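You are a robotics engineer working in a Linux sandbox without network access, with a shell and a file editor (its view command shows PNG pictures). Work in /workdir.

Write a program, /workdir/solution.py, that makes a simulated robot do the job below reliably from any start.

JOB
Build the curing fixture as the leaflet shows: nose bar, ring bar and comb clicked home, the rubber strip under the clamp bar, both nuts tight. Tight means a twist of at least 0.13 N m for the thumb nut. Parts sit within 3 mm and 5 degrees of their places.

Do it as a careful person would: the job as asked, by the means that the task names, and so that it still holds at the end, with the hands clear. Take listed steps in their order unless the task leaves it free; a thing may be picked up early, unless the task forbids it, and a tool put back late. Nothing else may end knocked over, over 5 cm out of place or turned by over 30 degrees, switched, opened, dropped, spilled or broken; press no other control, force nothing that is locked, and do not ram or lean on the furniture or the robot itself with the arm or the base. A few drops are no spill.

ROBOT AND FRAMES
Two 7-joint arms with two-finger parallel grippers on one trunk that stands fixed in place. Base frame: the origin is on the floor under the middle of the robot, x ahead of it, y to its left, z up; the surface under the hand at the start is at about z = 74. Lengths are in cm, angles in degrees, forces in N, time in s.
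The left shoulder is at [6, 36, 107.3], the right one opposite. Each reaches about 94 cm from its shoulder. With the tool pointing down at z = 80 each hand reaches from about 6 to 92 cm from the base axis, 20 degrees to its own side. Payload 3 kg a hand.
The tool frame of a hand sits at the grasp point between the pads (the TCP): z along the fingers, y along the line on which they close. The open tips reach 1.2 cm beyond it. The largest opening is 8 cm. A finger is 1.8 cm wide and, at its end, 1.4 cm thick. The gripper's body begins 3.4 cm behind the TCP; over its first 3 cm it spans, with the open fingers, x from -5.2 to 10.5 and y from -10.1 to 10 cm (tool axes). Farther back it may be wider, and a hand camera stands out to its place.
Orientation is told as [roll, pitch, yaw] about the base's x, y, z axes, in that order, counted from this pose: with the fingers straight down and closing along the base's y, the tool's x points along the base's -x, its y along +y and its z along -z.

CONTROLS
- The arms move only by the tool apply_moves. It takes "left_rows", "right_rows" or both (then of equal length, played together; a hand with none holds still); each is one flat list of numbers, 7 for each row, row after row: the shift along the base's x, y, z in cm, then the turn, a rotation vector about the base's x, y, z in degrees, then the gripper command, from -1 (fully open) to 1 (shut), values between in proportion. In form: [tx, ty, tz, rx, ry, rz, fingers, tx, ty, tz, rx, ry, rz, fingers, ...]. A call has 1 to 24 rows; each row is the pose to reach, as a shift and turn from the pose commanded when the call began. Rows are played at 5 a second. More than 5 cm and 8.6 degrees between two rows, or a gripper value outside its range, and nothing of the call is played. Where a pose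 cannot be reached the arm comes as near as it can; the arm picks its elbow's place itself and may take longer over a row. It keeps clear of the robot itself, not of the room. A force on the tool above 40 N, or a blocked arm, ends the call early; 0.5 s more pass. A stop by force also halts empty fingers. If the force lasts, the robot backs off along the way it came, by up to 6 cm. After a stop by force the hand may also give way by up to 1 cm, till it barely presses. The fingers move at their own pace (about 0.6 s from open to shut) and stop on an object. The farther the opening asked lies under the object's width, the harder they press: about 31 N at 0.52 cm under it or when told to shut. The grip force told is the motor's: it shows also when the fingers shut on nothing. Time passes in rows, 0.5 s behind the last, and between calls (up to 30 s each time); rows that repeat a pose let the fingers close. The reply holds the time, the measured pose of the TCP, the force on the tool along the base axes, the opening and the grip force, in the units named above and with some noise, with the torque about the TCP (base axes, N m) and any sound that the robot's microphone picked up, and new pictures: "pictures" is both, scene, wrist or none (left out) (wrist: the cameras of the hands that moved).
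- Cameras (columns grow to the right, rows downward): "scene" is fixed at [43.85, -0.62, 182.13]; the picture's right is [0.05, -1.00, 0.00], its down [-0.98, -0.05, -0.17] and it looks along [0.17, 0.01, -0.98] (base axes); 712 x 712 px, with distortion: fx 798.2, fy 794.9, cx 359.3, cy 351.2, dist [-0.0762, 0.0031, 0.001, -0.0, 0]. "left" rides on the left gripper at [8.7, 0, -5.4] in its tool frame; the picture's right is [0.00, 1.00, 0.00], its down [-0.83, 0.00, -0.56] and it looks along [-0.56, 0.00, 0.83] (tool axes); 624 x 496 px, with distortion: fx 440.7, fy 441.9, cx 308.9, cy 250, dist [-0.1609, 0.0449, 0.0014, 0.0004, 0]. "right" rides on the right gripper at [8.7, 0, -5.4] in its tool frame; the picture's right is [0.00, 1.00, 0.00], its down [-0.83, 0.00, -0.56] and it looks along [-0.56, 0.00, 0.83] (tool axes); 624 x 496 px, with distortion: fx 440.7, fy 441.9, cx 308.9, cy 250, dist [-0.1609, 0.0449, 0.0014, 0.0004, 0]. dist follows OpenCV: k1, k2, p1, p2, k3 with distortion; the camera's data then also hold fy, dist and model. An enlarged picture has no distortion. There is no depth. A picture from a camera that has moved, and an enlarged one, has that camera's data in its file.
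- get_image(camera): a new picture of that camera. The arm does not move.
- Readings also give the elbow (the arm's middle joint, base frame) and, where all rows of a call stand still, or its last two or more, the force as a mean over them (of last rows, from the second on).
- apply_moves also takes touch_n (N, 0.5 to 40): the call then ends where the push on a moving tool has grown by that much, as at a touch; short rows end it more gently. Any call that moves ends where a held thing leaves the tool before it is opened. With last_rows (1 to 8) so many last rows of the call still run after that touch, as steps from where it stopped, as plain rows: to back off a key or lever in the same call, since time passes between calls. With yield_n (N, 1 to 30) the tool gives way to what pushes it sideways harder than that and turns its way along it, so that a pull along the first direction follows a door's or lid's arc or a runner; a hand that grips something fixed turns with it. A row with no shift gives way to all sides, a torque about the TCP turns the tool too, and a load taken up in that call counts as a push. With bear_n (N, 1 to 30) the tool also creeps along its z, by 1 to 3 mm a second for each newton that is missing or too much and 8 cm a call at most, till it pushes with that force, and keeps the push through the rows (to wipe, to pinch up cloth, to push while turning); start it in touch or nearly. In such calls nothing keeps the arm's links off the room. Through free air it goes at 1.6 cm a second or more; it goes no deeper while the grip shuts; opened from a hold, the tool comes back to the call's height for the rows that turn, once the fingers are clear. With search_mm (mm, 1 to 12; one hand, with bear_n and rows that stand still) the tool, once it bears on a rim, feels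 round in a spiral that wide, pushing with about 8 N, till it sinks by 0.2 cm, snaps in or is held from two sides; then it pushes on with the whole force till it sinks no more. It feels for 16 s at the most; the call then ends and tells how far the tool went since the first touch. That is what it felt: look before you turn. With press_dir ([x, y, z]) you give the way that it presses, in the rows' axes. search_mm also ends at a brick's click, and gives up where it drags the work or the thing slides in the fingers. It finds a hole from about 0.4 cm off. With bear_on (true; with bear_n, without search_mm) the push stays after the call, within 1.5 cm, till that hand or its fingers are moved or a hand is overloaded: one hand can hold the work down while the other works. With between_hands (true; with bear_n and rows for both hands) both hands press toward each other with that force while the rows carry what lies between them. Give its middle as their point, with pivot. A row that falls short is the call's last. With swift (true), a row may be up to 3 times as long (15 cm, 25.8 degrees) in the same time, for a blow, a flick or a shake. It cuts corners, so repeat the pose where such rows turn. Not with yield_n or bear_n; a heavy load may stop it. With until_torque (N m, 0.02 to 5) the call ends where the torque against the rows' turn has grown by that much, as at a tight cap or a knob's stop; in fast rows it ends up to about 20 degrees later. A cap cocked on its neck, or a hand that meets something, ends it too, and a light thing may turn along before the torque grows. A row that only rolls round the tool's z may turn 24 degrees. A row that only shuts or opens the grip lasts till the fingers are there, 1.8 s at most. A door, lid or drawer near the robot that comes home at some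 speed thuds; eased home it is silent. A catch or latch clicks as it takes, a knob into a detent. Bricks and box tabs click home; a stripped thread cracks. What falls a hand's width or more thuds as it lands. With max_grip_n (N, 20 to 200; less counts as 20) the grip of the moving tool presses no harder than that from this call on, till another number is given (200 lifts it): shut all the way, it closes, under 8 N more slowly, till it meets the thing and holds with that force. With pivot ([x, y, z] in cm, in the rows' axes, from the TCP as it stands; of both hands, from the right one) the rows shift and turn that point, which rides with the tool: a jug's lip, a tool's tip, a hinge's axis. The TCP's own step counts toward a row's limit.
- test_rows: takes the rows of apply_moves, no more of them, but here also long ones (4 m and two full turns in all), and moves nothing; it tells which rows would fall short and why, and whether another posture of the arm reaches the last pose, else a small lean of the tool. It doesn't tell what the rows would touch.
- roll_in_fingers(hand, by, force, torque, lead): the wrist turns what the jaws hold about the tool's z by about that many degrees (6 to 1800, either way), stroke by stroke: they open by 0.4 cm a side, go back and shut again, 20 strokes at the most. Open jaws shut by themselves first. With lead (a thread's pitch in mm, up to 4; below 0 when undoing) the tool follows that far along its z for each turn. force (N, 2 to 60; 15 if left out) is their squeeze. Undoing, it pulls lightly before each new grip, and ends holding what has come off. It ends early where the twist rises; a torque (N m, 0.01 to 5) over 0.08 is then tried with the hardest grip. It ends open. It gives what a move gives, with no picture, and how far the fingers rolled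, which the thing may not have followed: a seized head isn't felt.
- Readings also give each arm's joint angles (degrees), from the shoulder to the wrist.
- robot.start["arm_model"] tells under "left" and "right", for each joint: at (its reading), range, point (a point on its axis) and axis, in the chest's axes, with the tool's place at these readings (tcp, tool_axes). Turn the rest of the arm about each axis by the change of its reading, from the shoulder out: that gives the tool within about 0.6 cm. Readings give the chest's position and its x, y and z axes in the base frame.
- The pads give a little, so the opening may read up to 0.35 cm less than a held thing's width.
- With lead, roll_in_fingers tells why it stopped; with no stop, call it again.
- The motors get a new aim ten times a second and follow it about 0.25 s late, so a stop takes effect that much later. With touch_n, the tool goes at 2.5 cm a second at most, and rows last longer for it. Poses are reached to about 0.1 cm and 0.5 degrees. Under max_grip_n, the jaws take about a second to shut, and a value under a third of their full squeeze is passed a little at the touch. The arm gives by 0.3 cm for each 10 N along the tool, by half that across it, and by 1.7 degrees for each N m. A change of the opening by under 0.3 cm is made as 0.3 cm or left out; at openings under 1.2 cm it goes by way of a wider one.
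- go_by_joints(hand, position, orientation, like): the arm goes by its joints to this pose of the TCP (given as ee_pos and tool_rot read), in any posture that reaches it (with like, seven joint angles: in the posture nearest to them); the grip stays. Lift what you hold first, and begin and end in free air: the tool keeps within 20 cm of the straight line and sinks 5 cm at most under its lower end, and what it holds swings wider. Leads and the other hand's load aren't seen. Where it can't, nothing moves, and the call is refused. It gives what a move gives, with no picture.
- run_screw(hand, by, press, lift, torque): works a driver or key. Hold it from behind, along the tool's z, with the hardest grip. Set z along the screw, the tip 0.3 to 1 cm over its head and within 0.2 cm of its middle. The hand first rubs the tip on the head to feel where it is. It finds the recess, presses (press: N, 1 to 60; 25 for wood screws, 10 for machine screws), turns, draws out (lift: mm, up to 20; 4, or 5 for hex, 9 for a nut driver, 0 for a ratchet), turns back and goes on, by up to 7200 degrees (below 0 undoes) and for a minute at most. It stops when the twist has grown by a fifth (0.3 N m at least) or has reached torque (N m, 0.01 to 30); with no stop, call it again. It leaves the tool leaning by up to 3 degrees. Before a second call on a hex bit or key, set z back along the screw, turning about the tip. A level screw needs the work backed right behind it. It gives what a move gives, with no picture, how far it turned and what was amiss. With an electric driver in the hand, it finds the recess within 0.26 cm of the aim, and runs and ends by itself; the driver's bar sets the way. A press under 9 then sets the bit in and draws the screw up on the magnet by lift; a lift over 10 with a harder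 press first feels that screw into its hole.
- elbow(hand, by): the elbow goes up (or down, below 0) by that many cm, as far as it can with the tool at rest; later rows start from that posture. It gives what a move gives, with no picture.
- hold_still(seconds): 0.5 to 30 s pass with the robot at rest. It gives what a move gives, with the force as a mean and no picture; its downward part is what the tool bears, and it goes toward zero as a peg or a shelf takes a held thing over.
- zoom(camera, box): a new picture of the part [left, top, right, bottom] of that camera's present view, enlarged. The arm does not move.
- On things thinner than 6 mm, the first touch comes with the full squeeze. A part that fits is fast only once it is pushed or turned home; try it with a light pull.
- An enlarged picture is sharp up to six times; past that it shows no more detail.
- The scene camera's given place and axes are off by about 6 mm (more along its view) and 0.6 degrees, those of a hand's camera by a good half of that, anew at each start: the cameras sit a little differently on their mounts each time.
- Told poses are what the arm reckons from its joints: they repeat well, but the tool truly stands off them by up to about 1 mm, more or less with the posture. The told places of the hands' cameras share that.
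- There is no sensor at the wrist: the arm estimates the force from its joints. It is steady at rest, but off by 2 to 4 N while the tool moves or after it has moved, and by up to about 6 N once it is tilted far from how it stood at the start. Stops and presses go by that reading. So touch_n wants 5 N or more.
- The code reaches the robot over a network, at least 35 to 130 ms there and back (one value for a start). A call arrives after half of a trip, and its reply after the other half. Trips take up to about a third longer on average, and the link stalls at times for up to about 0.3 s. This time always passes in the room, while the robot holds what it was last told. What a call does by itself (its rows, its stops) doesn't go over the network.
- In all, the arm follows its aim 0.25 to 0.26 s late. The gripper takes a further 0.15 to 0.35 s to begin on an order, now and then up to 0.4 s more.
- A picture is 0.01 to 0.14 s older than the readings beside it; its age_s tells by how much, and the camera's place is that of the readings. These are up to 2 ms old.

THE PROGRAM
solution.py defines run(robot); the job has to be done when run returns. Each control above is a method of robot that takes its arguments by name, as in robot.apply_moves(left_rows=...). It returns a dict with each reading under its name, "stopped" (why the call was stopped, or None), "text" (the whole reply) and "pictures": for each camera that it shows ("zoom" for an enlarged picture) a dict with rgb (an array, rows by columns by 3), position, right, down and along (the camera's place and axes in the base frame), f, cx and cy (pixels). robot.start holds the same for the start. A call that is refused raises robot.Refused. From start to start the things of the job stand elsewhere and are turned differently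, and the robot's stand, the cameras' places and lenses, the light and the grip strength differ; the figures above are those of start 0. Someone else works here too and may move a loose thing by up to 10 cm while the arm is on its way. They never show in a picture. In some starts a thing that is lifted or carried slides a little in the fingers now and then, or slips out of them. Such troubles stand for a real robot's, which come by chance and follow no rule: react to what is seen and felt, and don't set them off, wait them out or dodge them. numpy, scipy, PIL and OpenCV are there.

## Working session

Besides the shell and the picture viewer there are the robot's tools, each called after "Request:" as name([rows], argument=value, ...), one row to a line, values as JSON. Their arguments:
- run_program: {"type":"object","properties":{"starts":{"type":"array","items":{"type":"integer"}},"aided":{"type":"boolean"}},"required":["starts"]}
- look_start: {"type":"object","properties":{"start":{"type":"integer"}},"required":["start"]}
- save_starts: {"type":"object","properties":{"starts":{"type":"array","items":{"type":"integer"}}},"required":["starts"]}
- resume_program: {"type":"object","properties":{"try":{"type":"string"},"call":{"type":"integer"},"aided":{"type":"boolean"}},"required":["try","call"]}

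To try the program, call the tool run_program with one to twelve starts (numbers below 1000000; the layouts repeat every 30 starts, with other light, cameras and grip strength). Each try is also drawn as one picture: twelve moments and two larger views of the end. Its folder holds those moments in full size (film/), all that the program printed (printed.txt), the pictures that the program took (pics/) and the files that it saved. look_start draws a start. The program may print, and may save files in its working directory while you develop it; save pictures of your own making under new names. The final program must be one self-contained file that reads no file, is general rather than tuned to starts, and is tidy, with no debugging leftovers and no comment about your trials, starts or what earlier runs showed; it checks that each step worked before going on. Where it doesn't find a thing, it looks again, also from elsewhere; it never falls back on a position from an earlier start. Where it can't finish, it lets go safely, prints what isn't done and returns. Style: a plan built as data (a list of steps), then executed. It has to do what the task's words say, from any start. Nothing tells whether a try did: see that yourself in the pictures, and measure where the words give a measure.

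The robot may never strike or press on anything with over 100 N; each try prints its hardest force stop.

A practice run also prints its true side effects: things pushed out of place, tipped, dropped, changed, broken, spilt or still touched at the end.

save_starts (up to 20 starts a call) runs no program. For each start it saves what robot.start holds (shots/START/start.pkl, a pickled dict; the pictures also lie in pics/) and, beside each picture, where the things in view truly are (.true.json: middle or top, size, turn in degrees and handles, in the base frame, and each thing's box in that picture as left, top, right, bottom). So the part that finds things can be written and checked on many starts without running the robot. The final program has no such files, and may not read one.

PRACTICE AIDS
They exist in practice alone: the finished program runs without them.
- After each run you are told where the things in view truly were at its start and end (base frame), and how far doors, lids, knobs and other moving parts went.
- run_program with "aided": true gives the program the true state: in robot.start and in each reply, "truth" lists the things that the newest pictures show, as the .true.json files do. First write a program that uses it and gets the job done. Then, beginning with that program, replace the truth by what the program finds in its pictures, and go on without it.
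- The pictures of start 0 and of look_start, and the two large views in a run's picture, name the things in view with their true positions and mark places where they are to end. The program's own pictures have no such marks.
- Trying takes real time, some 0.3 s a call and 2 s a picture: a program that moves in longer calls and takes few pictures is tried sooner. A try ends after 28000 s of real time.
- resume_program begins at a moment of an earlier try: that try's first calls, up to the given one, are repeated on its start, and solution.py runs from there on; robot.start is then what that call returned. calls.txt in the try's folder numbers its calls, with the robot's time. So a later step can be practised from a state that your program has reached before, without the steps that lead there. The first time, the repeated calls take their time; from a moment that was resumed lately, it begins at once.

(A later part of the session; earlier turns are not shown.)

```bash
cd /workdir; wc -l src/*.py; cat src/a_geom.py src/b_shapes.py
```

```text
  104 src/a_geom.py
  219 src/b_shapes.py
  202 src/c_vision.py
  210 src/d_bench.py
  220 src/e_arms.py
  107 src/f_place.py
  260 src/g_handle.py
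  248 src/h_job.py
 1570 total
"""Builds the curing fixture of the leaflet with two arms and their hand cameras."""
import itertools
from dataclasses import dataclass, field

import cv2
import numpy as np
from scipy import ndimage
from scipy.optimize import least_squares
from scipy.spatial.transform import Rotation


class Trouble(Exception):
    """Something did not turn out as the step expected."""


# ---------------------------------------------------------------- poses (4 x 4, cm, degrees)


def shift(x=0.0, y=0.0, z=0.0):
    pose = np.eye(4)
    pose[:3, 3] = x, y, z
    return pose


def turn(x=0.0, y=0.0, z=0.0):
    """The pose that turns by this rotation vector."""
    pose = np.eye(4)
    pose[:3, :3] = cv2.Rodrigues(np.radians([x, y, z]).astype(float))[0]
    return pose


def nudge(six):
    """The pose made of a shift (first three numbers) and a rotation vector (last three)."""
    return shift(*six[:3]) @ turn(*six[3:])


def inverse(pose):
    back = np.eye(4)
    back[:3, :3] = pose[:3, :3].T
    back[:3, 3] = -pose[:3, :3].T @ pose[:3, 3]
    return back


def carry(pose, points):
    return np.asarray(points, float) @ pose[:3, :3].T + pose[:3, 3]


def rotation_vector(pose):
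    return Rotation.from_matrix(pose[:3, :3]).as_rotvec(degrees=True)


def offset(a, b):
    """The six numbers that nudge pose a onto pose b."""
    step = inverse(a) @ b
    return np.r_[step[:3, 3], rotation_vector(step)]


def difference(a, b):
    """Distance and angle between two poses."""
    six = offset(a, b)
    return np.linalg.norm(six[:3]), np.linalg.norm(six[3:])


def apart(a, b):
    """Distance between two poses, seen from above."""
    return np.linalg.norm((a - b)[:2, 3])


def heading(pose):
    """Direction of the pose's x axis, seen from above."""
    return np.degrees(np.arctan2(pose[1, 0], pose[0, 0]))


def at_height(pose, z):
    return shift(z=z - pose[2, 3]) @ pose


def level(pose, z):
    return shift(pose[0, 3], pose[1, 3], z) @ turn(z=heading(pose))


def unit(vectors):
    vectors = np.asarray(vectors, float)
    return vectors / np.maximum(np.linalg.norm(vectors, axis=-1, keepdims=True), 1e-9)


def wrap(angle, period=360.0):
    return (angle + period / 2) % period - period / 2


def corners(pose, half):
    return carry(pose, np.array(list(itertools.product((-1, 1), repeat=3))) * half)


def box_points(low, high, step):
    """Points all over the surface of a box."""
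    axes = [np.linspace(a, b, 1 + int(np.ceil((b - a) / step))) for a, b in zip(low, high)]
    points = np.array(list(itertools.product(*axes)))
    return points[(np.isclose(points, low) | np.isclose(points, high)).any(1)]


DOWN = turn(y=180)      # the tool with its fingers straight down and closing along y


# ---------------------------------------------------------------- the kit, as the leaflet draws it

BENCH = 74.0            # height of the bench top
PLATE_HEIGHT = 2.7      # of the plate's face over the bench
STUD_HEIGHT = 2.44      # over the plate's face, like the next two
PIN_HEIGHT = 0.73
POCKET_HEIGHT = 0.62
POCKET_WIDTH = 1.76
POCKET_Y = -1.4
THREAD_PITCH = 0.08


class Shape:
    """Edge points to look for in pictures, and boxes that hide what lies behind them."""

    def __init__(self):
        self.points, self.tangents = np.zeros((0, 3)), np.zeros((0, 3))
        self.radii = np.zeros(0)        # not 0 on a rod, whose edge lies this far to the side
        self.solids = []

    def add(self, points, tangents, radius=0.0):
        self.points = np.vstack([self.points, points])
        self.tangents = np.vstack([self.tangents, unit(np.broadcast_to(tangents, np.shape(points)))])
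        self.radii = np.r_[self.radii, np.full(len(points), radius)]

    def line(self, a, b, radius=0.0, step=0.2):
        a, b = np.array(a, float), np.array(b, float)
        count = max(1, round(np.linalg.norm(b - a) / step))
        self.add(a + np.outer((np.arange(count) + 0.5) / count, b - a), b - a, radius)

    def rectangle(self, half_x, low_y, high_y, z):
        for x in (-half_x, half_x):
            self.line((x, low_y, z), (x, high_y, z), step=0.12)
        for y in (low_y, high_y):
            self.line((-half_x, y, z), (half_x, y, z))

    def circle(self, x, y, z, radius, count):
        angle = np.linspace(0, 2 * np.pi, count, endpoint=False)
        c, s = np.cos(angle), np.sin(angle)
        self.add(np.c_[x + radius * c, y + radius * s, np.full(count, z)], np.c_[-s, c, np.zeros(count)])

    def rod(self, x, y, low, high, radius):
        for side in (-radius, radius):
            self.line((x, y, low), (x, y, high), side, step=0.12)

    def solid(self, low, high):
        self.solids.append((shift(*np.add(low, high) / 2), np.subtract(high, low) / 2))

    def placed_solids(self, pose, grow=0.0):
        return [(pose @ place, half + grow) for place, half in self.solids]

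    def joined(self, other, pose):
        """A new shape: this one with the other one added at the pose."""
        shape = Shape()
        shape.points = np.vstack([self.points, carry(pose, other.points)])
        shape.tangents = np.vstack([self.tangents, other.tangents @ pose[:3, :3].T])
        shape.radii = np.r_[self.radii, other.radii]
        shape.solids = self.solids + other.placed_solids(pose)
        return shape


def plate_shape():
    """Origin in the middle of the face; x along the bars, y toward the nose bar's pins."""
    shape = Shape()
    for z in (0, -0.7):
        shape.line((-5.0, -6.19, z), (5.0, -6.19, z))
        shape.line((-4.4, 6.19, z), (4.4, 6.19, z))
        for s in (-1, 1):
            shape.line((5.49 * s, -5.7, z), (5.49 * s, -0.1, z))
            shape.line((5.49 * s, 0, z), (4.89 * s, 1.2, z))
            shape.line((4.89 * s, 1.3, z), (4.89 * s, 5.7, z))
    for s in (-1, 1):
        for x, y in ((4.0, 4.8), (2.7, 1.6)):
            shape.rod(s * x, y, 0.08, 0.5, 0.25)
            shape.circle(s * x, y, PIN_HEIGHT, 0.155, 10)
            shape.solid((s * x - 0.12, y - 0.12, 0), (s * x + 0.12, y + 0.12, PIN_HEIGHT))
        shape.rod(4.2 * s, -4.7, 0.1, STUD_HEIGHT - 0.3, 0.255)
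        shape.circle(4.2 * s, -4.7, STUD_HEIGHT, 0.15, 10)
        shape.solid((4.2 * s - 0.15, -4.85, 0), (4.2 * s + 0.15, -4.55, STUD_HEIGHT))
    front, back = POCKET_Y - POCKET_WIDTH / 2, POCKET_Y + POCKET_WIDTH / 2
    for z in (0, POCKET_HEIGHT):
        shape.rectangle(4.63, front, back, z)
    shape.solid((-5.49, -6.19, -0.7), (5.49, 0, 0))
    shape.solid((-4.89, -6.19, -0.7), (4.89, 6.19, 0))
    shape.solid((-4.63, front, -0.1), (4.63, back, POCKET_HEIGHT))
    return shape


def bar_shape(size, hole_x, hole_radius):
    half = np.array(size) / 2 - 0.01
    shape = Shape()
    for z in (-half[2], half[2]):
        shape.rectangle(half[0], -half[1], half[1], z)
        for s in (-1, 1):
            shape.circle(s * hole_x, 0, z, hole_radius, 20)
    for sx, sy in itertools.product((-1, 1), repeat=2):
        shape.line(half * (sx, sy, -1), half * (sx, sy, 1), step=0.15)
    shape.solid(-half, half)
    return shape


def comb_shape():
    """Teeth along +z."""
    shape = Shape()
    for s in (-1, 1):
        shape.line((-4.2, 0.52 * s, -0.87), (4.2, 0.52 * s, -0.87))
        shape.line((4.27 * s, -0.45, -0.87), (4.27 * s, 0.45, -0.87), step=0.12)
        for x in (-4.3, 4.3):
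            shape.line((x, 0.54 * s, -0.8), (x, 0.54 * s, 0.4), step=0.12)
    for x in np.arange(-8, 9) * 0.526:
        shape.line((x, -0.45, 0.89), (x, 0.45, 0.89), step=0.3)
        for sx, sy in itertools.product((-1, 1), repeat=2):
            shape.line((x + 0.1 * sx, 0.54 * sy, 0.45), (x + 0.1 * sx, 0.54 * sy, 0.8))
    shape.solid((-4.3, -0.54, -0.87), (4.3, 0.54, 0.87))
    return shape


def nut_shape():
    """Its thread along z."""
    shape = Shape()
    for z in (-0.7, 0.7):
        shape.circle(0, 0, z, 0.277, 24)
    shape.circle(0, 0, 0.7, 0.92, 48)
    shape.rod(0, 0, -0.5, 0.5, 0.94)
    shape.solid((-0.64, -0.64, -0.7), (0.64, 0.64, 0.7))
    return shape


@dataclass(eq=False)
class Kind:
    """A kind of part: origin in its middle, x along it, z up when it is built in."""
    name: str
    size: tuple
    shape: Shape
    tint: tuple             # log of red and of blue over green
    rolls: tuple            # the turns about x in which it can lie and look different
    grip_height: float      # of the finger tips over its foot
    striped: bool = False   # on its upper face
    count: int = 1


def bar(name, size, hole_x, tint, grip_height=0.25, striped=False):
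    return Kind(name, size, bar_shape(size, hole_x, 0.29), tint, (0, 90), grip_height, striped)


NOSE_BAR = bar("nose bar", (9.3, 2.0, 0.9), 4.0, (0.0, 0.05), striped=True)
RING_BAR = bar("ring bar", (8.04, 1.22, 0.9), 2.7, (0.15, -0.7), 0.5, striped=True)
STRIP = bar("rubber strip", (10.4, 1.62, 0.8), 4.2, (0.5, -0.4))
CLAMP_BAR = bar("clamp bar", (10.4, 1.6, 0.8), 4.2, (-0.35, 0.45))
COMB = Kind("comb", (8.6, 1.1, 1.8), comb_shape(), (0.0, 0.0), (0, 90, -90, 180), 0.85)
NUT = Kind("thumb nut", (1.88, 1.88, 1.4), nut_shape(), (0.0, 0.0), (0, 90), 0.55, count=2)
PLATE = Kind("plate", (11.0, 12.4, 2 * PLATE_HEIGHT), plate_shape(), (0.25, 0.05), (0,), PLATE_HEIGHT + 0.15)
KINDS = (PLATE, NOSE_BAR, RING_BAR, COMB, STRIP, CLAMP_BAR, NUT)


@dataclass(eq=False)
class Thing:
    """A part somewhere; it lies rolled about the x axis of its pose."""
    kind: Kind
    pose: np.ndarray
    roll: int = 0
    score: float = 0.0      # how well a picture bore it out
    mounted: list = field(default_factory=list)     # (shape, pose) of what is built onto it
    sure: bool = True       # False where it may have moved since it was seen
    in_view: tuple = ()     # of a load: its pose in the camera's frame, and how the camera saw it when it was gripped

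    @property
    def size(self):
        return np.abs(turn(x=self.roll)[:3, :3]) @ self.kind.size

    @property
    def round(self):
        return self.kind is NUT and self.roll == 0

    @property
    def width(self):
        """Where the fingers take it; they take the plate by the comb's pocket."""
        return POCKET_WIDTH if self.kind is PLATE else self.size[1]

    @property
    def resting_height(self):
        return BENCH + self.size[2] / 2

    @property
    def shape(self):
        shape = Shape().joined(self.kind.shape, turn(x=self.roll))
        for other, pose in self.mounted:
            shape = shape.joined(other, pose)
        return shape

    def boxes(self):
        """The room that it takes up, as (pose, half size)."""
        return self.shape.placed_solids(self.pose) if self.kind is PLATE else [(self.pose, self.size / 2)]


@dataclass(frozen=True)
class Seat:
    """A part's place on the plate."""
    kind: Kind
    x: float
    y: float
    foot: float     # height of the part's foot over the plate's face when it is home
    laid: float     # the same when it has only been laid on
    mouth: float    # height of the pins, studs or pocket that take it
    drop: float = 0.0   # it is let go this much higher, where the fingers have room to open

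    def pose(self, foot):
        return shift(self.x, self.y, foot + self.kind.size[2] / 2)


NOSE_SEAT = Seat(NOSE_BAR, 0, 4.8, 0.07, 0.2, PIN_HEIGHT)
RING_SEAT = Seat(RING_BAR, 0, 1.6, 0.07, 0.2, PIN_HEIGHT, drop=0.33)
COMB_SEAT = Seat(COMB, 0, POCKET_Y, 0.07, 0.2, POCKET_HEIGHT)
STRIP_SEAT = Seat(STRIP, 0, -4.7, 0.0, 0.0, STUD_HEIGHT)
CLAMP_SEAT = Seat(CLAMP_BAR, 0, -4.7, 0.8, 0.8, STUD_HEIGHT)
NUT_SEATS = [Seat(NUT, x, -4.7, 1.66, 2.12, STUD_HEIGHT) for x in (-4.2, 4.2)]
CLICK_SEATS = [NOSE_SEAT, RING_SEAT, COMB_SEAT]
```

```bash
cd /workdir; cat src/c_vision.py
```

```text
# ---------------------------------------------------------------- pictures and edge fitting


class View:
    """A picture with its camera; `mount` corrects the told place of the camera."""

    def __init__(self, picture, mount, fingers=()):
        self.fingers = list(fingers)    # solids that stand in the view
        self.rgb = np.asarray(picture["rgb"])
        self.told = shift(*picture["position"])
        axes = np.array([picture["right"], picture["down"], picture["along"]], float).T
        self.told[:3, :3] = Rotation.from_matrix(axes).as_matrix()
        self.pose = self.told @ mount
        self.focal = np.array([picture["f"], picture.get("fy", picture["f"])], float)
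        self.centre = np.array([picture["cx"], picture["cy"]], float)
        self.dist = np.array(picture.get("dist", np.zeros(5)), float)
        self.size = np.array(self.rgb.shape[1::-1])
        self._smooth = {}

    def pixels(self, local):
        """Pixels of points given in the camera's frame."""
        depth = np.maximum(local[..., 2], 1e-3)
        x, y = local[..., 0] / depth, local[..., 1] / depth
        if self.dist.any():
            k1, k2, p1, p2, k3 = self.dist
            r2 = np.minimum(x * x + y * y, 1.5)
            gain = 1 + r2 * (k1 + r2 * (k2 + r2 * k3))
            x, y = (x * gain + 2 * p1 * x * y + p2 * (r2 + 2 * x * x),
                    y * gain + p1 * (r2 + 2 * y * y) + 2 * p2 * x * y)
        return np.stack([x, y], -1) * self.focal + self.centre

    def project(self, points):
        return self.pixels(carry(inverse(self.pose), points))

    def inside(self, pixels, margin=0):
        return np.all((pixels >= margin) & (pixels <= self.size - 1 - margin), axis=-1)

    def smooth(self, blur):
        """Log brightness and two colour ratios: a shadow changes little but the first."""
        blur = round(max(blur, 0.8) * 4) / 4
        if blur not in self._smooth:
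            r, g, b = np.moveaxis(np.log(cv2.GaussianBlur(self.rgb.astype(np.float32), (0, 0), blur) + 30), -1, 0)
            self._smooth[blur] = np.dstack([(r + g + b) / 3, 2.5 * (r - g), 1.2 * (b - (r + g) / 2)])
        return self._smooth[blur]

    def tint(self):
        """Log of red and of blue over green."""
        r, g, b = np.moveaxis(np.log(cv2.GaussianBlur(self.rgb.astype(np.float32), (0, 0), 1.2) + 12), -1, 0)
        return np.dstack([r - g, b - g])


def sample(image, pixels):
    flat = pixels.reshape(-1, 2).astype(np.float32)
    count = len(flat)
    flat = np.vstack([flat, np.zeros((-count % 1024, 2), np.float32)]).reshape(-1, 1024, 2)
    values = cv2.remap(image, flat, None, cv2.INTER_LINEAR, borderMode=cv2.BORDER_REPLICATE)
    return values.reshape(-1, *image.shape[2:])[:count].reshape(*pixels.shape[:-1], *image.shape[2:])


def hidden(eye, points, solids):
    """Which points the solids, each (pose, half size), hide from the eye."""
    result = np.zeros(len(points), bool)
    for pose, half in solids:
        back = inverse(pose)
        start = carry(back, eye)
        way = carry(back, points) - start
        way[np.abs(way) < 1e-9] = 1e-9
        a, b = (-half - start) / way, (half - start) / way
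        near, far = np.minimum(a, b).max(1), np.maximum(a, b).min(1)
        result |= (near < far) & (near < 1) & (far > 0)
    return result


def visible_edges(view, shape, pose, blockers=()):
    """Edge points that the view should show, with their tangents, in the shape's frame."""
    eye = carry(inverse(pose), view.pose[:3, 3])
    points = shape.points + shape.radii[:, None] * unit(np.cross(shape.tangents, eye - shape.points))
    keep = view.inside(view.project(carry(pose, points)), 4) & (carry(inverse(view.pose) @ pose, points)[:, 2] > 1)
    keep &= np.abs(np.sum(unit(points - eye) * shape.tangents, 1)) < 0.96
    keep &= ~hidden(eye, points, shape.placed_solids(np.eye(4), -0.03))
    keep &= ~hidden(view.pose[:3, 3], carry(pose, points), view.fingers + list(blockers))
    return points[keep], shape.tangents[keep]


def edge_normals(view, local, local_tangents):
    pixels = view.pixels(local)
    along = unit(view.pixels(local + 0.01 * local_tangents) - pixels)
    return pixels, np.stack([-along[..., 1], along[..., 0]], -1)


@dataclass
class Matches:
    """Edge points of a shape and the picture's edges that were found beside them."""
    view: View
    points: np.ndarray
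    normals: np.ndarray
    targets: np.ndarray
    found: np.ndarray
    scale: np.ndarray       # pixels a cm

    def misses(self, pose, camera=None):
        """How far, in cm, each point lies from its edge."""
        local = carry(inverse(self.view.pose if camera is None else camera) @ pose, self.points)
        return (np.sum(self.view.pixels(local) * self.normals, 1) - self.targets) / self.scale


def match_edges(view, shape, pose, reach, blockers=()):
    """Looks across each visible edge point, up to `reach` cm, for the picture's edge."""
    points, tangents = visible_edges(view, shape, pose, blockers)
    if not len(points):
        return None
    to_camera = inverse(view.pose) @ pose
    local = carry(to_camera, points)
    pixels, normals = edge_normals(view, local, tangents @ to_camera[:3, :3].T)
    scale = view.focal[0] / local[:, 2]
    blur = max(1.0, 0.015 * np.median(scale))
    span = np.maximum(reach * scale, 2.0)
    steps = np.arange(-np.ceil(span.max()) - 2, np.ceil(span.max()) + 3)
    along = normals[:, ::-1] * [1, -1]
    lines = pixels[:, None] + steps[:, None] * normals[:, None]
    profile = sum(sample(view.smooth(blur), lines + k * blur * along[:, None]) for k in (-2, -1, 0, 1, 2)) / 5
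    slope = np.linalg.norm(profile[:, 2:] - profile[:, :-2], axis=2) * blur
    left, mid, right = slope[:, :-2], slope[:, 1:-1], slope[:, 2:]
    offset = steps[2:-2] + 0.5 * (left - right) / np.minimum(left - 2 * mid + right, -1e-9)
    peak = (mid >= left) & (mid > right) & (mid > 0.045) & (np.abs(steps[2:-2]) <= span[:, None])
    worth = np.where(peak, np.sqrt(mid) * np.exp(-np.minimum((offset / span[:, None]) ** 2, 9)), 0)
    best = worth.argmax(1)
    rows = np.arange(len(points))
    found = worth[rows, best] > 0
    targets = np.sum(pixels * normals, 1) + np.where(found, offset[rows, best], 0)
    return Matches(view, points, normals, targets, found, scale)


def adjust(match, misses, spread, start=None, reaches=(0.25, 0.15, 0.08, 0.05)):
    """Robust least squares over parameters whose prior spread is given (0 keeps one fixed).

    match(x, reach) gives a list of Matches; misses(x, matches) their misses in cm.
    """
    spread = np.asarray(spread, float)
    free = np.flatnonzero(spread)
    x = np.zeros(len(spread)) if start is None else np.array(start, float)
    for reach in reaches:
        matches = match(x, reach)
        found = np.concatenate([m.found for m in matches] + [np.zeros(0, bool)])
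        if found.sum() < 8:
            break
        for _ in range(4):
            miss = misses(x, matches)
            slopes = np.stack([(misses(x + 1e-3 * np.eye(len(x))[i], matches) - miss) / 1e-3 for i in free], 1)
            weight = found / (1 + (miss / (0.3 * reach)) ** 2) ** 2 / 0.04 ** 2
            normal = slopes.T @ (slopes * weight[:, None]) + np.diag(spread[free] ** -2.0)
            x[free] -= np.linalg.solve(normal, slopes.T @ (weight * miss) + x[free] / spread[free] ** 2)
    return x


def fit_pose(views, shape, pose, spread, blockers=(), reaches=(0.25, 0.15, 0.08, 0.05)):
    """Moves the shape, about its own axes, onto the edges in the views."""
    def match(x, reach):
        return [m for v in views if (m := match_edges(v, shape, pose @ nudge(x), reach, blockers))]

    def misses(x, matches):
        moved = pose @ nudge(x)
        return np.concatenate([m.misses(moved) for m in matches])

    return pose @ nudge(adjust(match, misses, spread, reaches=reaches))


def support(views, shape, pose, blockers=(), within=0.045):
    """The share of the visible edge points that lie on an edge of the pictures."""
    hits = [m.found & (np.abs(m.misses(pose)) < np.maximum(within, 1.4 / m.scale))
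            for v in views if (m := match_edges(v, shape, pose, within, blockers))]
    hits = np.concatenate(hits + [np.zeros(0, bool)])
    return hits.sum() / max(len(hits), 20)


def search_pose(view, shape, pose, nudges, grain, blockers=()):
    """Of the nudged poses, the one whose edges meet the most contrast within about `grain` cm."""
    points, tangents = visible_edges(view, shape, pose, blockers)
    if len(points) < 8:
        return pose
    every = max(1, len(points) // 160)
    points, tangents = points[::every], tangents[::every]
    to_camera = inverse(view.pose) @ pose
    blur = max(1.0, 0.6 * grain * view.focal[0] / np.median(carry(to_camera, points)[:, 2]))
    image = view.smooth(blur)
    nudges = np.asarray(nudges, float)
    scores = []
    for batch in np.array_split(nudges, 1 + len(nudges) // 1000):
        axes = to_camera[:3, :3] @ Rotation.from_rotvec(batch[:, 3:], degrees=True).as_matrix()
        local = points @ axes.transpose(0, 2, 1) + carry(to_camera, batch[:, :3])[:, None]
        pixels, normals = edge_normals(view, local, tangents @ axes.transpose(0, 2, 1))
        step = np.linalg.norm(sample(image, pixels + blur * normals) - sample(image, pixels - blur * normals), axis=2)
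        scores.append(np.mean(step / (step + 0.2) * view.inside(pixels), 1))
    return pose @ nudge(nudges[np.concatenate(scores).argmax()])


def grid(x=(0, 1), y=(0, 1), z=(0, 1), roll=(0, 1), pitch=(0, 1), yaw=(0, 1)):
    """All nudges within each (range, step)."""
    axes = [np.arange(-round(span / step), round(span / step) + 1) * step for span, step in (x, y, z, roll, pitch, yaw)]
    return np.array(list(itertools.product(*axes)))
```

```bash
cd /workdir; cat src/d_bench.py
```

```text
# ---------------------------------------------------------------- the bench, as a map

CELL = 0.2
MAP_CORNER = np.array([22.0, -66.0])
MAP_SIZE = (420, 660)
GROUND = np.dstack([MAP_CORNER + CELL * np.moveaxis(np.indices(MAP_SIZE), 0, -1), np.full(MAP_SIZE, BENCH + 0.4)])
GREY_OVER_BENCH = np.array([0.18, 0.09])    # tint of a grey thing less that of the green top
LEAFLET_SLOPE, LEAFLET_HEIGHT = 2.75, 28.0  # it is a tent that leans away from the robot
CLUTTER_HEIGHT = 6.5                        # taken for all other things that are no part of the job


def cells(points):
    """Row and column of the map under each point."""
    index = np.rint((np.asarray(points)[..., :2] - MAP_CORNER) / CELL).astype(int)
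    return tuple(np.moveaxis(np.clip(index, 0, np.subtract(MAP_SIZE, 1)), -1, 0))


def distance_to(mask):
    return CELL * cv2.distanceTransform((~mask).astype(np.uint8), cv2.DIST_L2, cv2.DIST_MASK_PRECISE)


def grown(mask, radius):
    return distance_to(mask) <= radius + CELL / 4


def thicker_than(mask, width):
    return grown(~grown(~mask, width / 2), width / 2)


def widened(heights, margin):
    size = 2 * round(margin / CELL) + 1
    return cv2.dilate(heights.astype(np.float32), cv2.getStructuringElement(cv2.MORPH_ELLIPSE, (size, size)))


def footprint(pose, half):
    mask = np.zeros(MAP_SIZE, np.uint8)
    outline = cv2.convexHull(np.int32(np.c_[cells(corners(pose, half))[::-1]]))
    return cv2.fillConvexPoly(mask, outline, 1).astype(bool)


def patches(mask):
    labels, count = ndimage.label(mask)
    return (labels == k for k in range(1, count + 1))


def fit_resting(view, thing, span, blockers=()):
    """Where a thing that rests on the bench lies, within `span` of its pose, and how well the view bears that out."""
    shape, swing = thing.shape, 0 if thing.round else 3
    nudges = grid(x=(span, 0.15), y=(span, 0.15), yaw=(2 * swing, 2))
    pose = search_pose(view, shape, thing.pose, nudges, 0.12, blockers)
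    pose = fit_pose([view], shape, pose, [1, 1, 0.3, 0.2, 0.2, swing], blockers)
    sight = (pose - view.pose)[:3, 3]
    rested = shift(*sight * (thing.resting_height - pose[2, 3]) / sight[2]) @ pose
    return level(rested, thing.resting_height), support([view], shape, pose, blockers)


def fit_plate(view, plate, span):
    """The plate's pose in a view whose camera may be a centimetre off its told place."""
    shape, pose = plate.shape, plate.pose
    pose = search_pose(view, shape, pose, grid(x=(span, 0.3), y=(span, 0.3), z=(1.2, 0.6), yaw=(6, 3)), 0.3)
    pose = search_pose(view, shape, pose, grid(x=(0.6, 0.12), y=(0.6, 0.12), z=(0.75, 0.25), yaw=(2, 1)), 0.12)
    return fit_pose([view], shape, pose, [1, 1, 1, 0.5, 0.5, 3])


def fit_mount(views, seen, plate):
    """The plate's pose and the camera's correction that make all views agree; `seen` is the plate in each."""
    shape = plate.shape

    def placed(x):
        return plate.pose @ shift(x[0], x[1]) @ turn(z=x[2])

    def disagreement(x):
        return np.concatenate([offset(placed(x), view.told @ nudge(x[3:]) @ pose) * [1, 1, 0.5, 0.1, 0.1, 0.3]
                               for view, pose in zip(views, seen)] + [0.03 * x[3:]])

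    def match(x, reach):
        for view in views:
            view.pose = view.told @ nudge(x[3:])
        return [m for view in views if (m := match_edges(view, shape, placed(x), reach))]

    def misses(x, matches):
        return np.concatenate([m.misses(placed(x), m.view.told @ nudge(x[3:])) for m in matches])

    rough = least_squares(disagreement, np.zeros(9))
    if np.abs(rough.fun).max() > 0.4:
        raise Trouble("the views of the plate do not agree")
    x = adjust(match, misses, [5, 5, 5, 0.6, 0.6, 0.6, 0.4, 0.4, 0.4], rough.x, (0.15, 0.08, 0.05))
    return placed(x), nudge(x[3:])


def stripe_contrast(view, size, pose):
    """How much the brightness ripples along the middle of a bar's upper face."""
    along = np.arange(-2.0, 2.0, 0.02)
    points = carry(pose, np.c_[along, 0 * along, 0 * along + size[2] / 2])
    brightness = sample(view.smooth(1), view.project(points))[:, 0]
    return np.median(np.abs(brightness - ndimage.uniform_filter1d(brightness, 25)))


def guesses(view, points, tint, kinds, mounted):
    """The things whose size and tint would make this patch of the map."""
    middle, sides, angle = cv2.minAreaRect(points.astype(np.float32))
    angle += 90 * (sides[1] > sides[0])
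    eye = view.pose[:3, 3]
    for kind, roll in ((kind, roll) for kind in kinds for roll in kind.rolls):
        thing = Thing(kind, np.eye(4), roll)
        scale = (eye[2] - thing.resting_height) / (eye[2] - GROUND[0, 0, 2])
        excess = np.sort(sides) * scale - np.sort(thing.size[:2])
        strength = np.clip(tint @ kind.tint / max(np.dot(kind.tint, kind.tint), 1e-6), 0.1, 1.6)
        off_colour = 0 if kind is PLATE else np.linalg.norm(tint - strength * np.array(kind.tint))
        if excess.min() < -0.8 or excess.max() > 1.0 + 0.6 * thing.size[2] or off_colour > 0.22:
            continue
        x, y = eye[:2] + (middle - eye[:2]) * scale
        for extra in (0, 90, 180, 270) if kind is PLATE else (0, 90) if kind is NUT and roll else (0,):
            pose = shift(x, y, thing.resting_height) @ turn(z=angle + extra)
            yield Thing(kind, pose, roll, -off_colour / 2, mounted if kind is PLATE else [])


def identify(view, candidates):
    """The candidate that an enlarged view bears out best, if any is."""
    for thing in candidates:
        thing.pose, score = fit_resting(view, thing, 1.2 if thing.kind is PLATE else 0.75)
        thing.score += score
    return max((thing for thing in candidates if thing.score > 0.5), key=lambda thing: thing.score, default=None)


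class Bench:
    """Where the top was seen bare, and which things of the job lie on it."""

    def __init__(self):
        self.seen = np.zeros(MAP_SIZE, bool)
        self.bare = np.zeros(MAP_SIZE, bool)
        self.own_tint = {}      # of the top, by camera
        self.plate = None
        self.mounted = []       # (shape, pose) of what is built onto the plate
        self.parts = []         # the loose ones

    def study(self, view, camera, enlarge):
        """Takes in a wide view; enlarge(points) gives a closer picture of what is not known yet."""
        pixels = view.project(GROUND)
        seen = view.inside(pixels, 3)
        seen[seen] = ~hidden(view.pose[:3, 3], GROUND[seen], [(pose, half + 0.8) for pose, half in view.fingers])
        tint = sample(view.tint(), pixels)
        if camera not in self.own_tint:
            self.own_tint[camera] = np.median(tint[seen & (np.abs(GROUND[..., 0] - 54) < 18)], 0)
        tint -= self.own_tint[camera]
        covered = ndimage.binary_fill_holes(seen & (np.linalg.norm(tint, axis=2) > 0.09))
        self.seen |= seen
        self.bare |= seen & ~covered
        gone = seen & ~grown(covered, 0.8)
        self.parts = [part for part in self.parts if not gone[cells(part.pose[:3, 3])]]

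        large = thicker_than(covered, 4.4)
        small = thicker_than(covered & ~grown(large, 0.2), 0.6)
        rim = grown(~seen, 0.4)
        for mask, kinds in ((large, KINDS[:1]), (small, KINDS[1:])):
            for patch in patches(mask):
                if patch.sum() < 30 or (patch & rim).any():
                    continue
                colour = np.median(tint[patch], 0) - GREY_OVER_BENCH
                candidates = list(guesses(view, GROUND[patch][:, :2], colour, kinds, self.mounted))
                if candidates and not any(map(self.knows, candidates)):
                    thing = identify(enlarge(corners(candidates[0].pose, candidates[0].size / 2 + 2)), candidates)
                    if thing:
                        self.note(thing)

    def knows(self, thing):
        return any(known.kind is thing.kind and known.sure and apart(known.pose, thing.pose) < 1.2
                   and (thing.kind is NUT or abs(wrap(heading(known.pose) - heading(thing.pose), 180)) < 8)
                   for known in self.things())

    def note(self, thing):
        if thing.kind is PLATE:
            self.plate = thing
        else:
            self.parts = [part for part in self.parts if apart(part.pose, thing.pose) > 1.5] + [thing]
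            for surplus in sorted(self.of_kind(thing.kind), key=lambda part: part.sure)[:-thing.kind.count]:
                self.parts.remove(surplus)
        self.bare |= footprint(thing.pose, thing.size / 2 + (2.5 if thing.kind is PLATE else 1.2))

    def remove(self, thing):
        if thing is self.plate:
            self.plate = None
        else:
            self.parts.remove(thing)

    def things(self):
        return self.parts + ([self.plate] if self.plate else [])

    def of_kind(self, kind):
        return [thing for thing in self.things() if thing.kind is kind]

    def heights(self, without=()):
        """How high things stand over each cell, with a margin round them."""
        other = thicker_than(self.seen & ~self.bare, 1.0) & (GROUND[..., 0] > 40)
        large = thicker_than(other, 7.5) & (GROUND[..., 0] > 68)
        large = ndimage.binary_propagation(large, mask=other & grown(large, 6.0))
        depth = CELL * np.cumsum(np.maximum.accumulate(large, axis=0), axis=0)
        height = np.where(depth > 0, np.minimum(LEAFLET_SLOPE * depth, LEAFLET_HEIGHT), CLUTTER_HEIGHT * other)
        height = BENCH + widened(height, 1.4)
        for thing in self.things():
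            for pose, half in () if thing in without else thing.boxes():
                mask = footprint(pose, half + [0.45, 0.45, 0])
                height[mask] = np.maximum(height[mask], corners(pose, half)[:, 2].max())
        return height

    def room(self, without=()):
        """How far each cell lies from everything but bare bench, and from what is tall."""
        heights = self.heights(without)
        taken = thicker_than(~self.bare, 1.0) | (heights > BENCH + 0.1)
        return distance_to(taken), distance_to(heights > BENCH + CLUTTER_HEIGHT + 0.5)
```

```bash
cd /workdir; cat src/e_arms.py src/f_place.py
```

```text
# ---------------------------------------------------------------- the arms

HANDS = ("left", "right")
SIDE = {"left": 1, "right": -1}
TIPS = 1.2              # the finger tips reach this far beyond the TCP
HALF_FINGER = 0.9       # half a finger's width
CAMERA = shift(8.7, 0, -5.4) @ turn(y=-34.25) @ turn(z=90)
HAND_POINTS = np.vstack([box_points((-2.5, -10.2, -10.8), (2.5, 10.2, -3.4), 1.0),
                         box_points((-5.2, -3.0, -8.0), (-2.5, 3.0, -4.4), 1.0),
                         box_points((2.5, -2.8, -8.2), (11.0, 2.8, -4.8), 1.0),
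                         box_points((-6.0, -6.0, -33.0), (6.0, 6.0, -11.0), 3.0)])


def other(hand):
    return "left" if hand == "right" else "right"


def shoulder(hand):
    return np.array([6.0, 36.0 * SIDE[hand], 107.3])


def bearing(hand, point):
    """Direction from the shoulder to the point, seen from above."""
    x, y = (np.asarray(point)[:2] - shoulder(hand)[:2])
    return np.degrees(np.arctan2(y, x))


def easy_yaw(hand, point):
    """The tool's yaw there with the last joint in the middle of its range."""
    return bearing(hand, point) - 45 * SIDE[hand]


def swivel(hand, tool):
    """How far the last joint stands from the middle of its range."""
    _, _, z, w = Rotation.from_matrix((tool @ DOWN)[:3, :3]).as_quat()
    return wrap(np.degrees(2 * np.arctan2(z, w)) - easy_yaw(hand, tool[:3, 3]))


def stretch(hand, tool):
    """Distance from the shoulder to the wrist."""
    way = shoulder(hand) - carry(tool, (0, 0, -20.7))
    return np.linalg.norm(way - 8.8 * unit(way - (way @ tool[:3, 2]) * tool[:3, 2]))


def comfortable(hand, tool):
    return stretch(hand, tool) < 70.3 and abs(swivel(hand, tool)) < 140


def leaning(lean):
    """The tool leaning toward its camera's side by this angle, with the tips' lowest edge at height 0."""
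    return shift(z=HALF_FINGER * abs(np.sin(np.radians(lean)))) @ turn(y=-lean) @ DOWN @ shift(z=-TIPS)


def viewpoint(point, yaw, pitch, distance):
    """The tool's pose with its camera aimed at the point."""
    camera = turn(z=yaw) @ turn(y=pitch) @ DOWN @ CAMERA
    camera[:3, 3] = np.array(point) - distance * camera[:3, 2]
    return camera @ inverse(CAMERA)


def between(a, b, step, angle):
    """Poses from a (left out) to b, no farther apart than `step` cm and `angle` degrees."""
    distance, swing = difference(a, b)
    count = max(1, int(np.ceil(max(distance / step, swing / angle))))
    vector = rotation_vector(inverse(a) @ b)
    return [shift(*(b - a)[:3, 3] * k / count) @ a @ turn(*vector * k / count) for k in range(1, count + 1)]


def sweep(hand, a, b):
    """Poses from a to b that turn the way round that the wrist can go."""
    yaws = [easy_yaw(hand, pose[:3, 3]) + swivel(hand, pose) for pose in (a, b)]
    tilts = [turn(z=-yaw) @ shift(*-pose[:3, 3]) @ pose for yaw, pose in zip(yaws, (a, b))]
    tilt = rotation_vector(inverse(tilts[0]) @ tilts[1])
    count = int(max(difference(a, b)[0] / 3.2, np.hypot(yaws[1] - yaws[0], np.linalg.norm(tilt)) / 6.5)) + 1
    return [shift(*(a + t * (b - a))[:3, 3]) @ turn(z=yaws[0] + t * (yaws[1] - yaws[0])) @ tilts[0] @ turn(*t * tilt)
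            for t in np.linspace(0, 1, count + 1)]


def finger_solids(tool, opening):
    solids = []
    for s in (-1, 1):
        solids.append((tool @ shift(0, s * (opening / 2 + 0.68), 0.25), np.array([0.95, 0.7, 0.95])))
        solids.append((tool @ shift(0, s * (opening / 2 + 1.4), -2.0), np.array([1.15, 1.15, 1.4])))
    return solids


def outline(opening, load=None):
    """Points all over a hand and its load, in the tool's frame."""
    solids = finger_solids(np.eye(4), opening) + ([(load.pose, load.size / 2)] if load else [])
    return np.vstack([HAND_POINTS] + [carry(pose, box_points(-half, half, 0.7)) for pose, half in solids])


def headroom(heights, points, tool):
    """How far the tool could sink before one of its points meets something."""
    placed = carry(tool, points)
    return np.min(placed[:, 2] - heights[cells(placed)])


class Arms:
    """The robot's controls, in terms of poses."""

    def __init__(self, robot):
        self.robot = robot
        self.reading = robot.start
        self.aim = {hand: self.pose(hand) for hand in HANDS}
        self.asked = dict.fromkeys(HANDS, 8.0)          # opening of the fingers
        self.mount = dict.fromkeys(HANDS, np.eye(4))    # correction of the told camera place
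        self.load = dict.fromkeys(HANDS)                # a Thing, with its pose in the tool's frame
        self.latched = 0                                # clicks heard, less catches heard to let go

    def pose(self, hand):
        pose = shift(*self.reading[f"{hand}_ee_pos"])
        pose[:3, :3] = Rotation.from_euler("xyz", self.reading[f"{hand}_tool_rot"], degrees=True).as_matrix()
        return pose @ DOWN

    def opening(self, hand):
        return self.reading[f"{hand}_width"]

    def push(self, hand):
        """The upward force on the tool."""
        return self.reading[f"{hand}_force"][2]

    def call(self, control, **arguments):
        reply = getattr(self.robot, control)(**arguments)
        if "left_ee_pos" in reply:
            self.reading = reply
        heard = str(reply.get("heard"))
        self.latched = max(0, self.latched + heard.count("snap") - heard.count("pop"))
        return reply

    def rows(self, hand, poses):
        start = self.aim[hand]
        fingers = np.clip(1 - self.asked[hand] / 4, -1, 1)
        return {f"{hand}_rows": [float(v) for pose in poses
                                 for v in (*(pose - start)[:3, 3], *rotation_vector(pose @ inverse(start)), fingers)]}

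    def reaches(self, hand, poses):
        picks = np.unique(np.linspace(0, len(poses) - 1, 24).round().astype(int))
        return "fall short" not in self.call("test_rows", **self.rows(hand, [poses[k] for k in picks]))["text"]

    def play(self, hand, poses, **options):
        """One call; afterwards the aim is where the arm was sent, or where it stopped."""
        reply = self.call("apply_moves", **self.rows(hand, poses), **options)
        distance, angle = difference(poses[-1], self.pose(hand))
        astray = reply["stopped"] or "bear_n" in options or distance > 0.25 or angle > 1.0
        self.aim[hand] = self.pose(hand) if astray else poses[-1]
        if self.load[hand] and self.opening(hand) < 0.4:
            raise Trouble(f"the {self.load[hand].kind.name} slipped out of the {hand} hand")
        if reply["stopped"] and not options:
            raise Trouble(f"the {hand} arm was stopped: {reply['stopped']}")
        return reply

    def move(self, hand, *targets, step=3.5, **options):
        """Straight from target to target; tells whether one of the options ended it early."""
        poses = [self.aim[hand]]
        for target in targets:
            poses += between(poses[-1], target, step, 7.0)
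        return any(self.play(hand, poses[k:k + 24], **options)["stopped"] for k in range(1, len(poses), 24))

    def rise(self, hand, height):
        self.move(hand, shift(z=height) @ self.aim[hand], step=2.0)

    def settle(self, hand, target):
        """Goes to the target and takes out what the arm's friction leaves over."""
        self.move(hand, target, step=1.0)
        for _ in range(2):
            distance, angle = difference(self.pose(hand), target)
            if distance < 0.05 and angle < 0.35:
                return
            self.aim[hand] = self.pose(hand)
            self.move(hand, target)
        if difference(self.pose(hand), target)[0] > 0.3:
            raise Trouble(f"the {hand} hand does not get to its place")

    def descend(self, hand, target):
        """Goes down to a target where nothing should be in the way."""
        if self.move(hand, target, step=0.5, touch_n=9):
            raise Trouble(f"the {hand} hand met something on its way down")

    def set_fingers(self, hand, opening):
        self.asked[hand] = opening
        self.play(hand, [self.aim[hand]] * 3)

    def grip(self, hand, width):
        self.set_fingers(hand, 0)
        if not -0.4 < self.opening(hand) - width < 0.2:
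            raise Trouble(f"the {hand} hand shut to {self.opening(hand)} cm on a part of {width:.1f} cm")

    def release(self, hand, play):
        """Opens by this much; gives what was held, with its pose in the base frame."""
        thing, self.load[hand] = self.load[hand], None
        thing.pose = self.pose(hand) @ thing.pose
        self.set_fingers(hand, self.opening(hand) + play)
        return thing

    def free_hand(self, point):
        """The hand to look at a point with: the nearer one, unless it is full and the other will do."""
        hand = "left" if point[1] > 0 else "right"
        return other(hand) if self.load[hand] and abs(point[1]) < 16 and point[0] < 66 else hand

    def load_solids(self, hand):
        load = self.load[hand]
        return [(self.pose(hand) @ load.pose, load.size / 2 + 0.08)] if load else []

    def look(self, hand, points=None, past_load=False):
        """A picture from the hand's camera, enlarged round the points if there are any."""
        if points is None:
            picture = self.call("get_image", camera=hand)["pictures"][hand]
        else:
            whole = View(self.robot.start["pictures"][hand], self.mount[hand])
            whole.pose = self.pose(hand) @ CAMERA @ self.mount[hand]
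            pixels = np.clip(whole.project(points), 0, whole.size)
            middle = (pixels.min(0) + pixels.max(0)) / 2
            half = np.maximum(np.ptp(pixels, axis=0) / 2, 55)
            box = np.clip([middle - half, middle + half], 0, whole.size).ravel()
            picture = self.call("zoom", camera=hand, box=[int(v) for v in box])["pictures"]["zoom"]
        hiding = finger_solids(self.pose(hand), self.opening(hand)) + (self.load_solids(hand) if past_load else [])
        return View(picture, self.mount[hand], hiding)


# ---------------------------------------------------------------- getting about and looking

PARKED = {hand: shift(58, 37 * SIDE[hand], 104) @ DOWN for hand in HANDS}
LOOKOUTS = ((50, 22), (78, 30), (78, 8), (50, 0), (50, -24), (78, -34), (78, -10))
MORE_LOOKOUTS = ((64, -14), (66, -36), (52, -36), (48, -12), (48, 12), (52, 38), (66, 38), (64, 14))
CLEARANCE = 1.6         # of a travelling hand over what it passes
GOOD_FIT = 0.5          # share of a shape's edges that a picture has to show


class Workplace:
    """Moves the hands over the bench and keeps track of what lies on it."""

    def __init__(self, robot):
        self.arms = Arms(robot)
        self.bench = Bench()

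    def route(self, hand, goal):
        """Poses from over the hand to over the goal that clear all things; round the leaflet if need be."""
        arms = self.arms
        heights = widened(self.bench.heights(), 1.8)
        points = outline(max(arms.asked[hand], arms.opening(hand)), arms.load[hand])
        ends = [arms.aim[hand], goal]
        drawn_back = [shift(x=min(0, 54 - pose[0, 3])) @ pose for pose in ends]
        routes = []
        for detour, stops in ((0, ends), (3, [ends[0], *drawn_back, ends[1]])):
            poses = [pose for a, b in zip(stops, stops[1:]) for pose in sweep(hand, a, b)]
            floor = max(pose[2, 3] - headroom(heights, points, pose) for pose in poses) + CLEARANCE
            cost = max(floor, min(pose[2, 3] for pose in ends)) + detour
            routes.append((cost, [at_height(pose, max(pose[2, 3], floor)) for pose in poses]))
        return min(routes, key=lambda route: route[0])[1]

    def travel(self, hand, goal, alone=True):
        arms = self.arms
        if alone:
            self.park(other(hand))
        poses = self.route(hand, goal)
        for stage in (poses[:1], poses, [goal]):
            if len(stage) > 1 or difference(arms.aim[hand], stage[0])[0] > 0.05:
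                arms.move(hand, *stage)
        distance, angle = difference(arms.pose(hand), goal)
        if distance > 1.0 or angle > 4:
            raise Trouble(f"the {hand} hand does not get where it was sent")

    def park(self, hand):
        if difference(self.arms.aim[hand], PARKED[hand])[0] > 1.5:
            self.travel(hand, PARKED[hand], alone=False)

    def look_over(self, x, y):
        """Studies the bench round this point from high up."""
        x, y = np.clip(x, 48, 80), np.clip(y, -36, 38)
        arms, hand = self.arms, self.arms.free_hand((x, y))
        self.travel(hand, viewpoint((x, y, BENCH), 0, np.interp(x, (50, 78), (20, 5)), 44))
        self.bench.study(arms.look(hand, past_load=True), hand, lambda points: arms.look(hand, points, past_load=True))

    def survey(self):
        for place in LOOKOUTS:
            self.look_over(*place)
        for kind in KINDS:
            self.locate(kind, kind.count)

    def locate(self, kind, count=1):
        """Loose things of this kind; looks for them where they were last, then all over."""
        places = [thing.pose[:2, 3] for thing in self.bench.of_kind(kind)] + [*MORE_LOOKOUTS, *LOOKOUTS]
        while len(found := [thing for thing in self.bench.of_kind(kind) if thing.sure]) < count:
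            if not places:
                raise Trouble(f"the {kind.name} is nowhere to be seen")
            self.look_over(*places.pop(0))
        return found

    def plate(self):
        return self.locate(PLATE)[0]

    def sight(self, view, thing, span, blockers=()):
        """Corrects the pose of a thing on the bench from a close view."""
        pose, thing.score = fit_resting(view, thing, span, blockers)
        thing.sure = thing.score > GOOD_FIT
        if not thing.sure:
            raise Trouble(f"the {thing.kind.name} is not where it was")
        thing.pose = pose

    def sight_plate(self, hand, view):
        """The plate's exact pose in a close view."""
        plate, blockers = self.bench.plate, self.arms.load_solids(hand)
        self.sight(view, plate, 0.75, blockers)
        for shape, pose in plate.mounted:
            blockers += shape.placed_solids(plate.pose @ pose, 0.04)
        exact = fit_pose([view], PLATE.shape, plate.pose, [1, 1, 0.05, 0.1, 0.1, 3], blockers, (0.12, 0.08, 0.05))
        plate.pose = level(exact, plate.resting_height)
        return exact

    def calibrate(self, hand):
        """Finds how the hand's camera truly sits, from views of the plate from all round."""
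        arms, plate = self.arms, self.plate()
        views, seen = [], []
        for swing, pitch, aside in ((85, 0, 0), (0, 20, 7), (0, 20, -7), (-85, 0, 0)):
            middle = plate.pose[:3, 3]
            self.travel(hand, viewpoint(middle, easy_yaw(hand, middle) + swing, pitch, 23) @ shift(y=aside))
            view = arms.look(hand, corners(plate.pose, plate.size / 2 + 1.5))
            pose = fit_plate(view, plate, 2.1)
            plate.sure = support([view], plate.shape, pose) > GOOD_FIT
            if not plate.sure:
                raise Trouble("the plate is not where it was")
            views.append(view)
            seen.append(inverse(view.told) @ pose)
        plate.pose, arms.mount[hand] = fit_mount(views, seen, plate)
```

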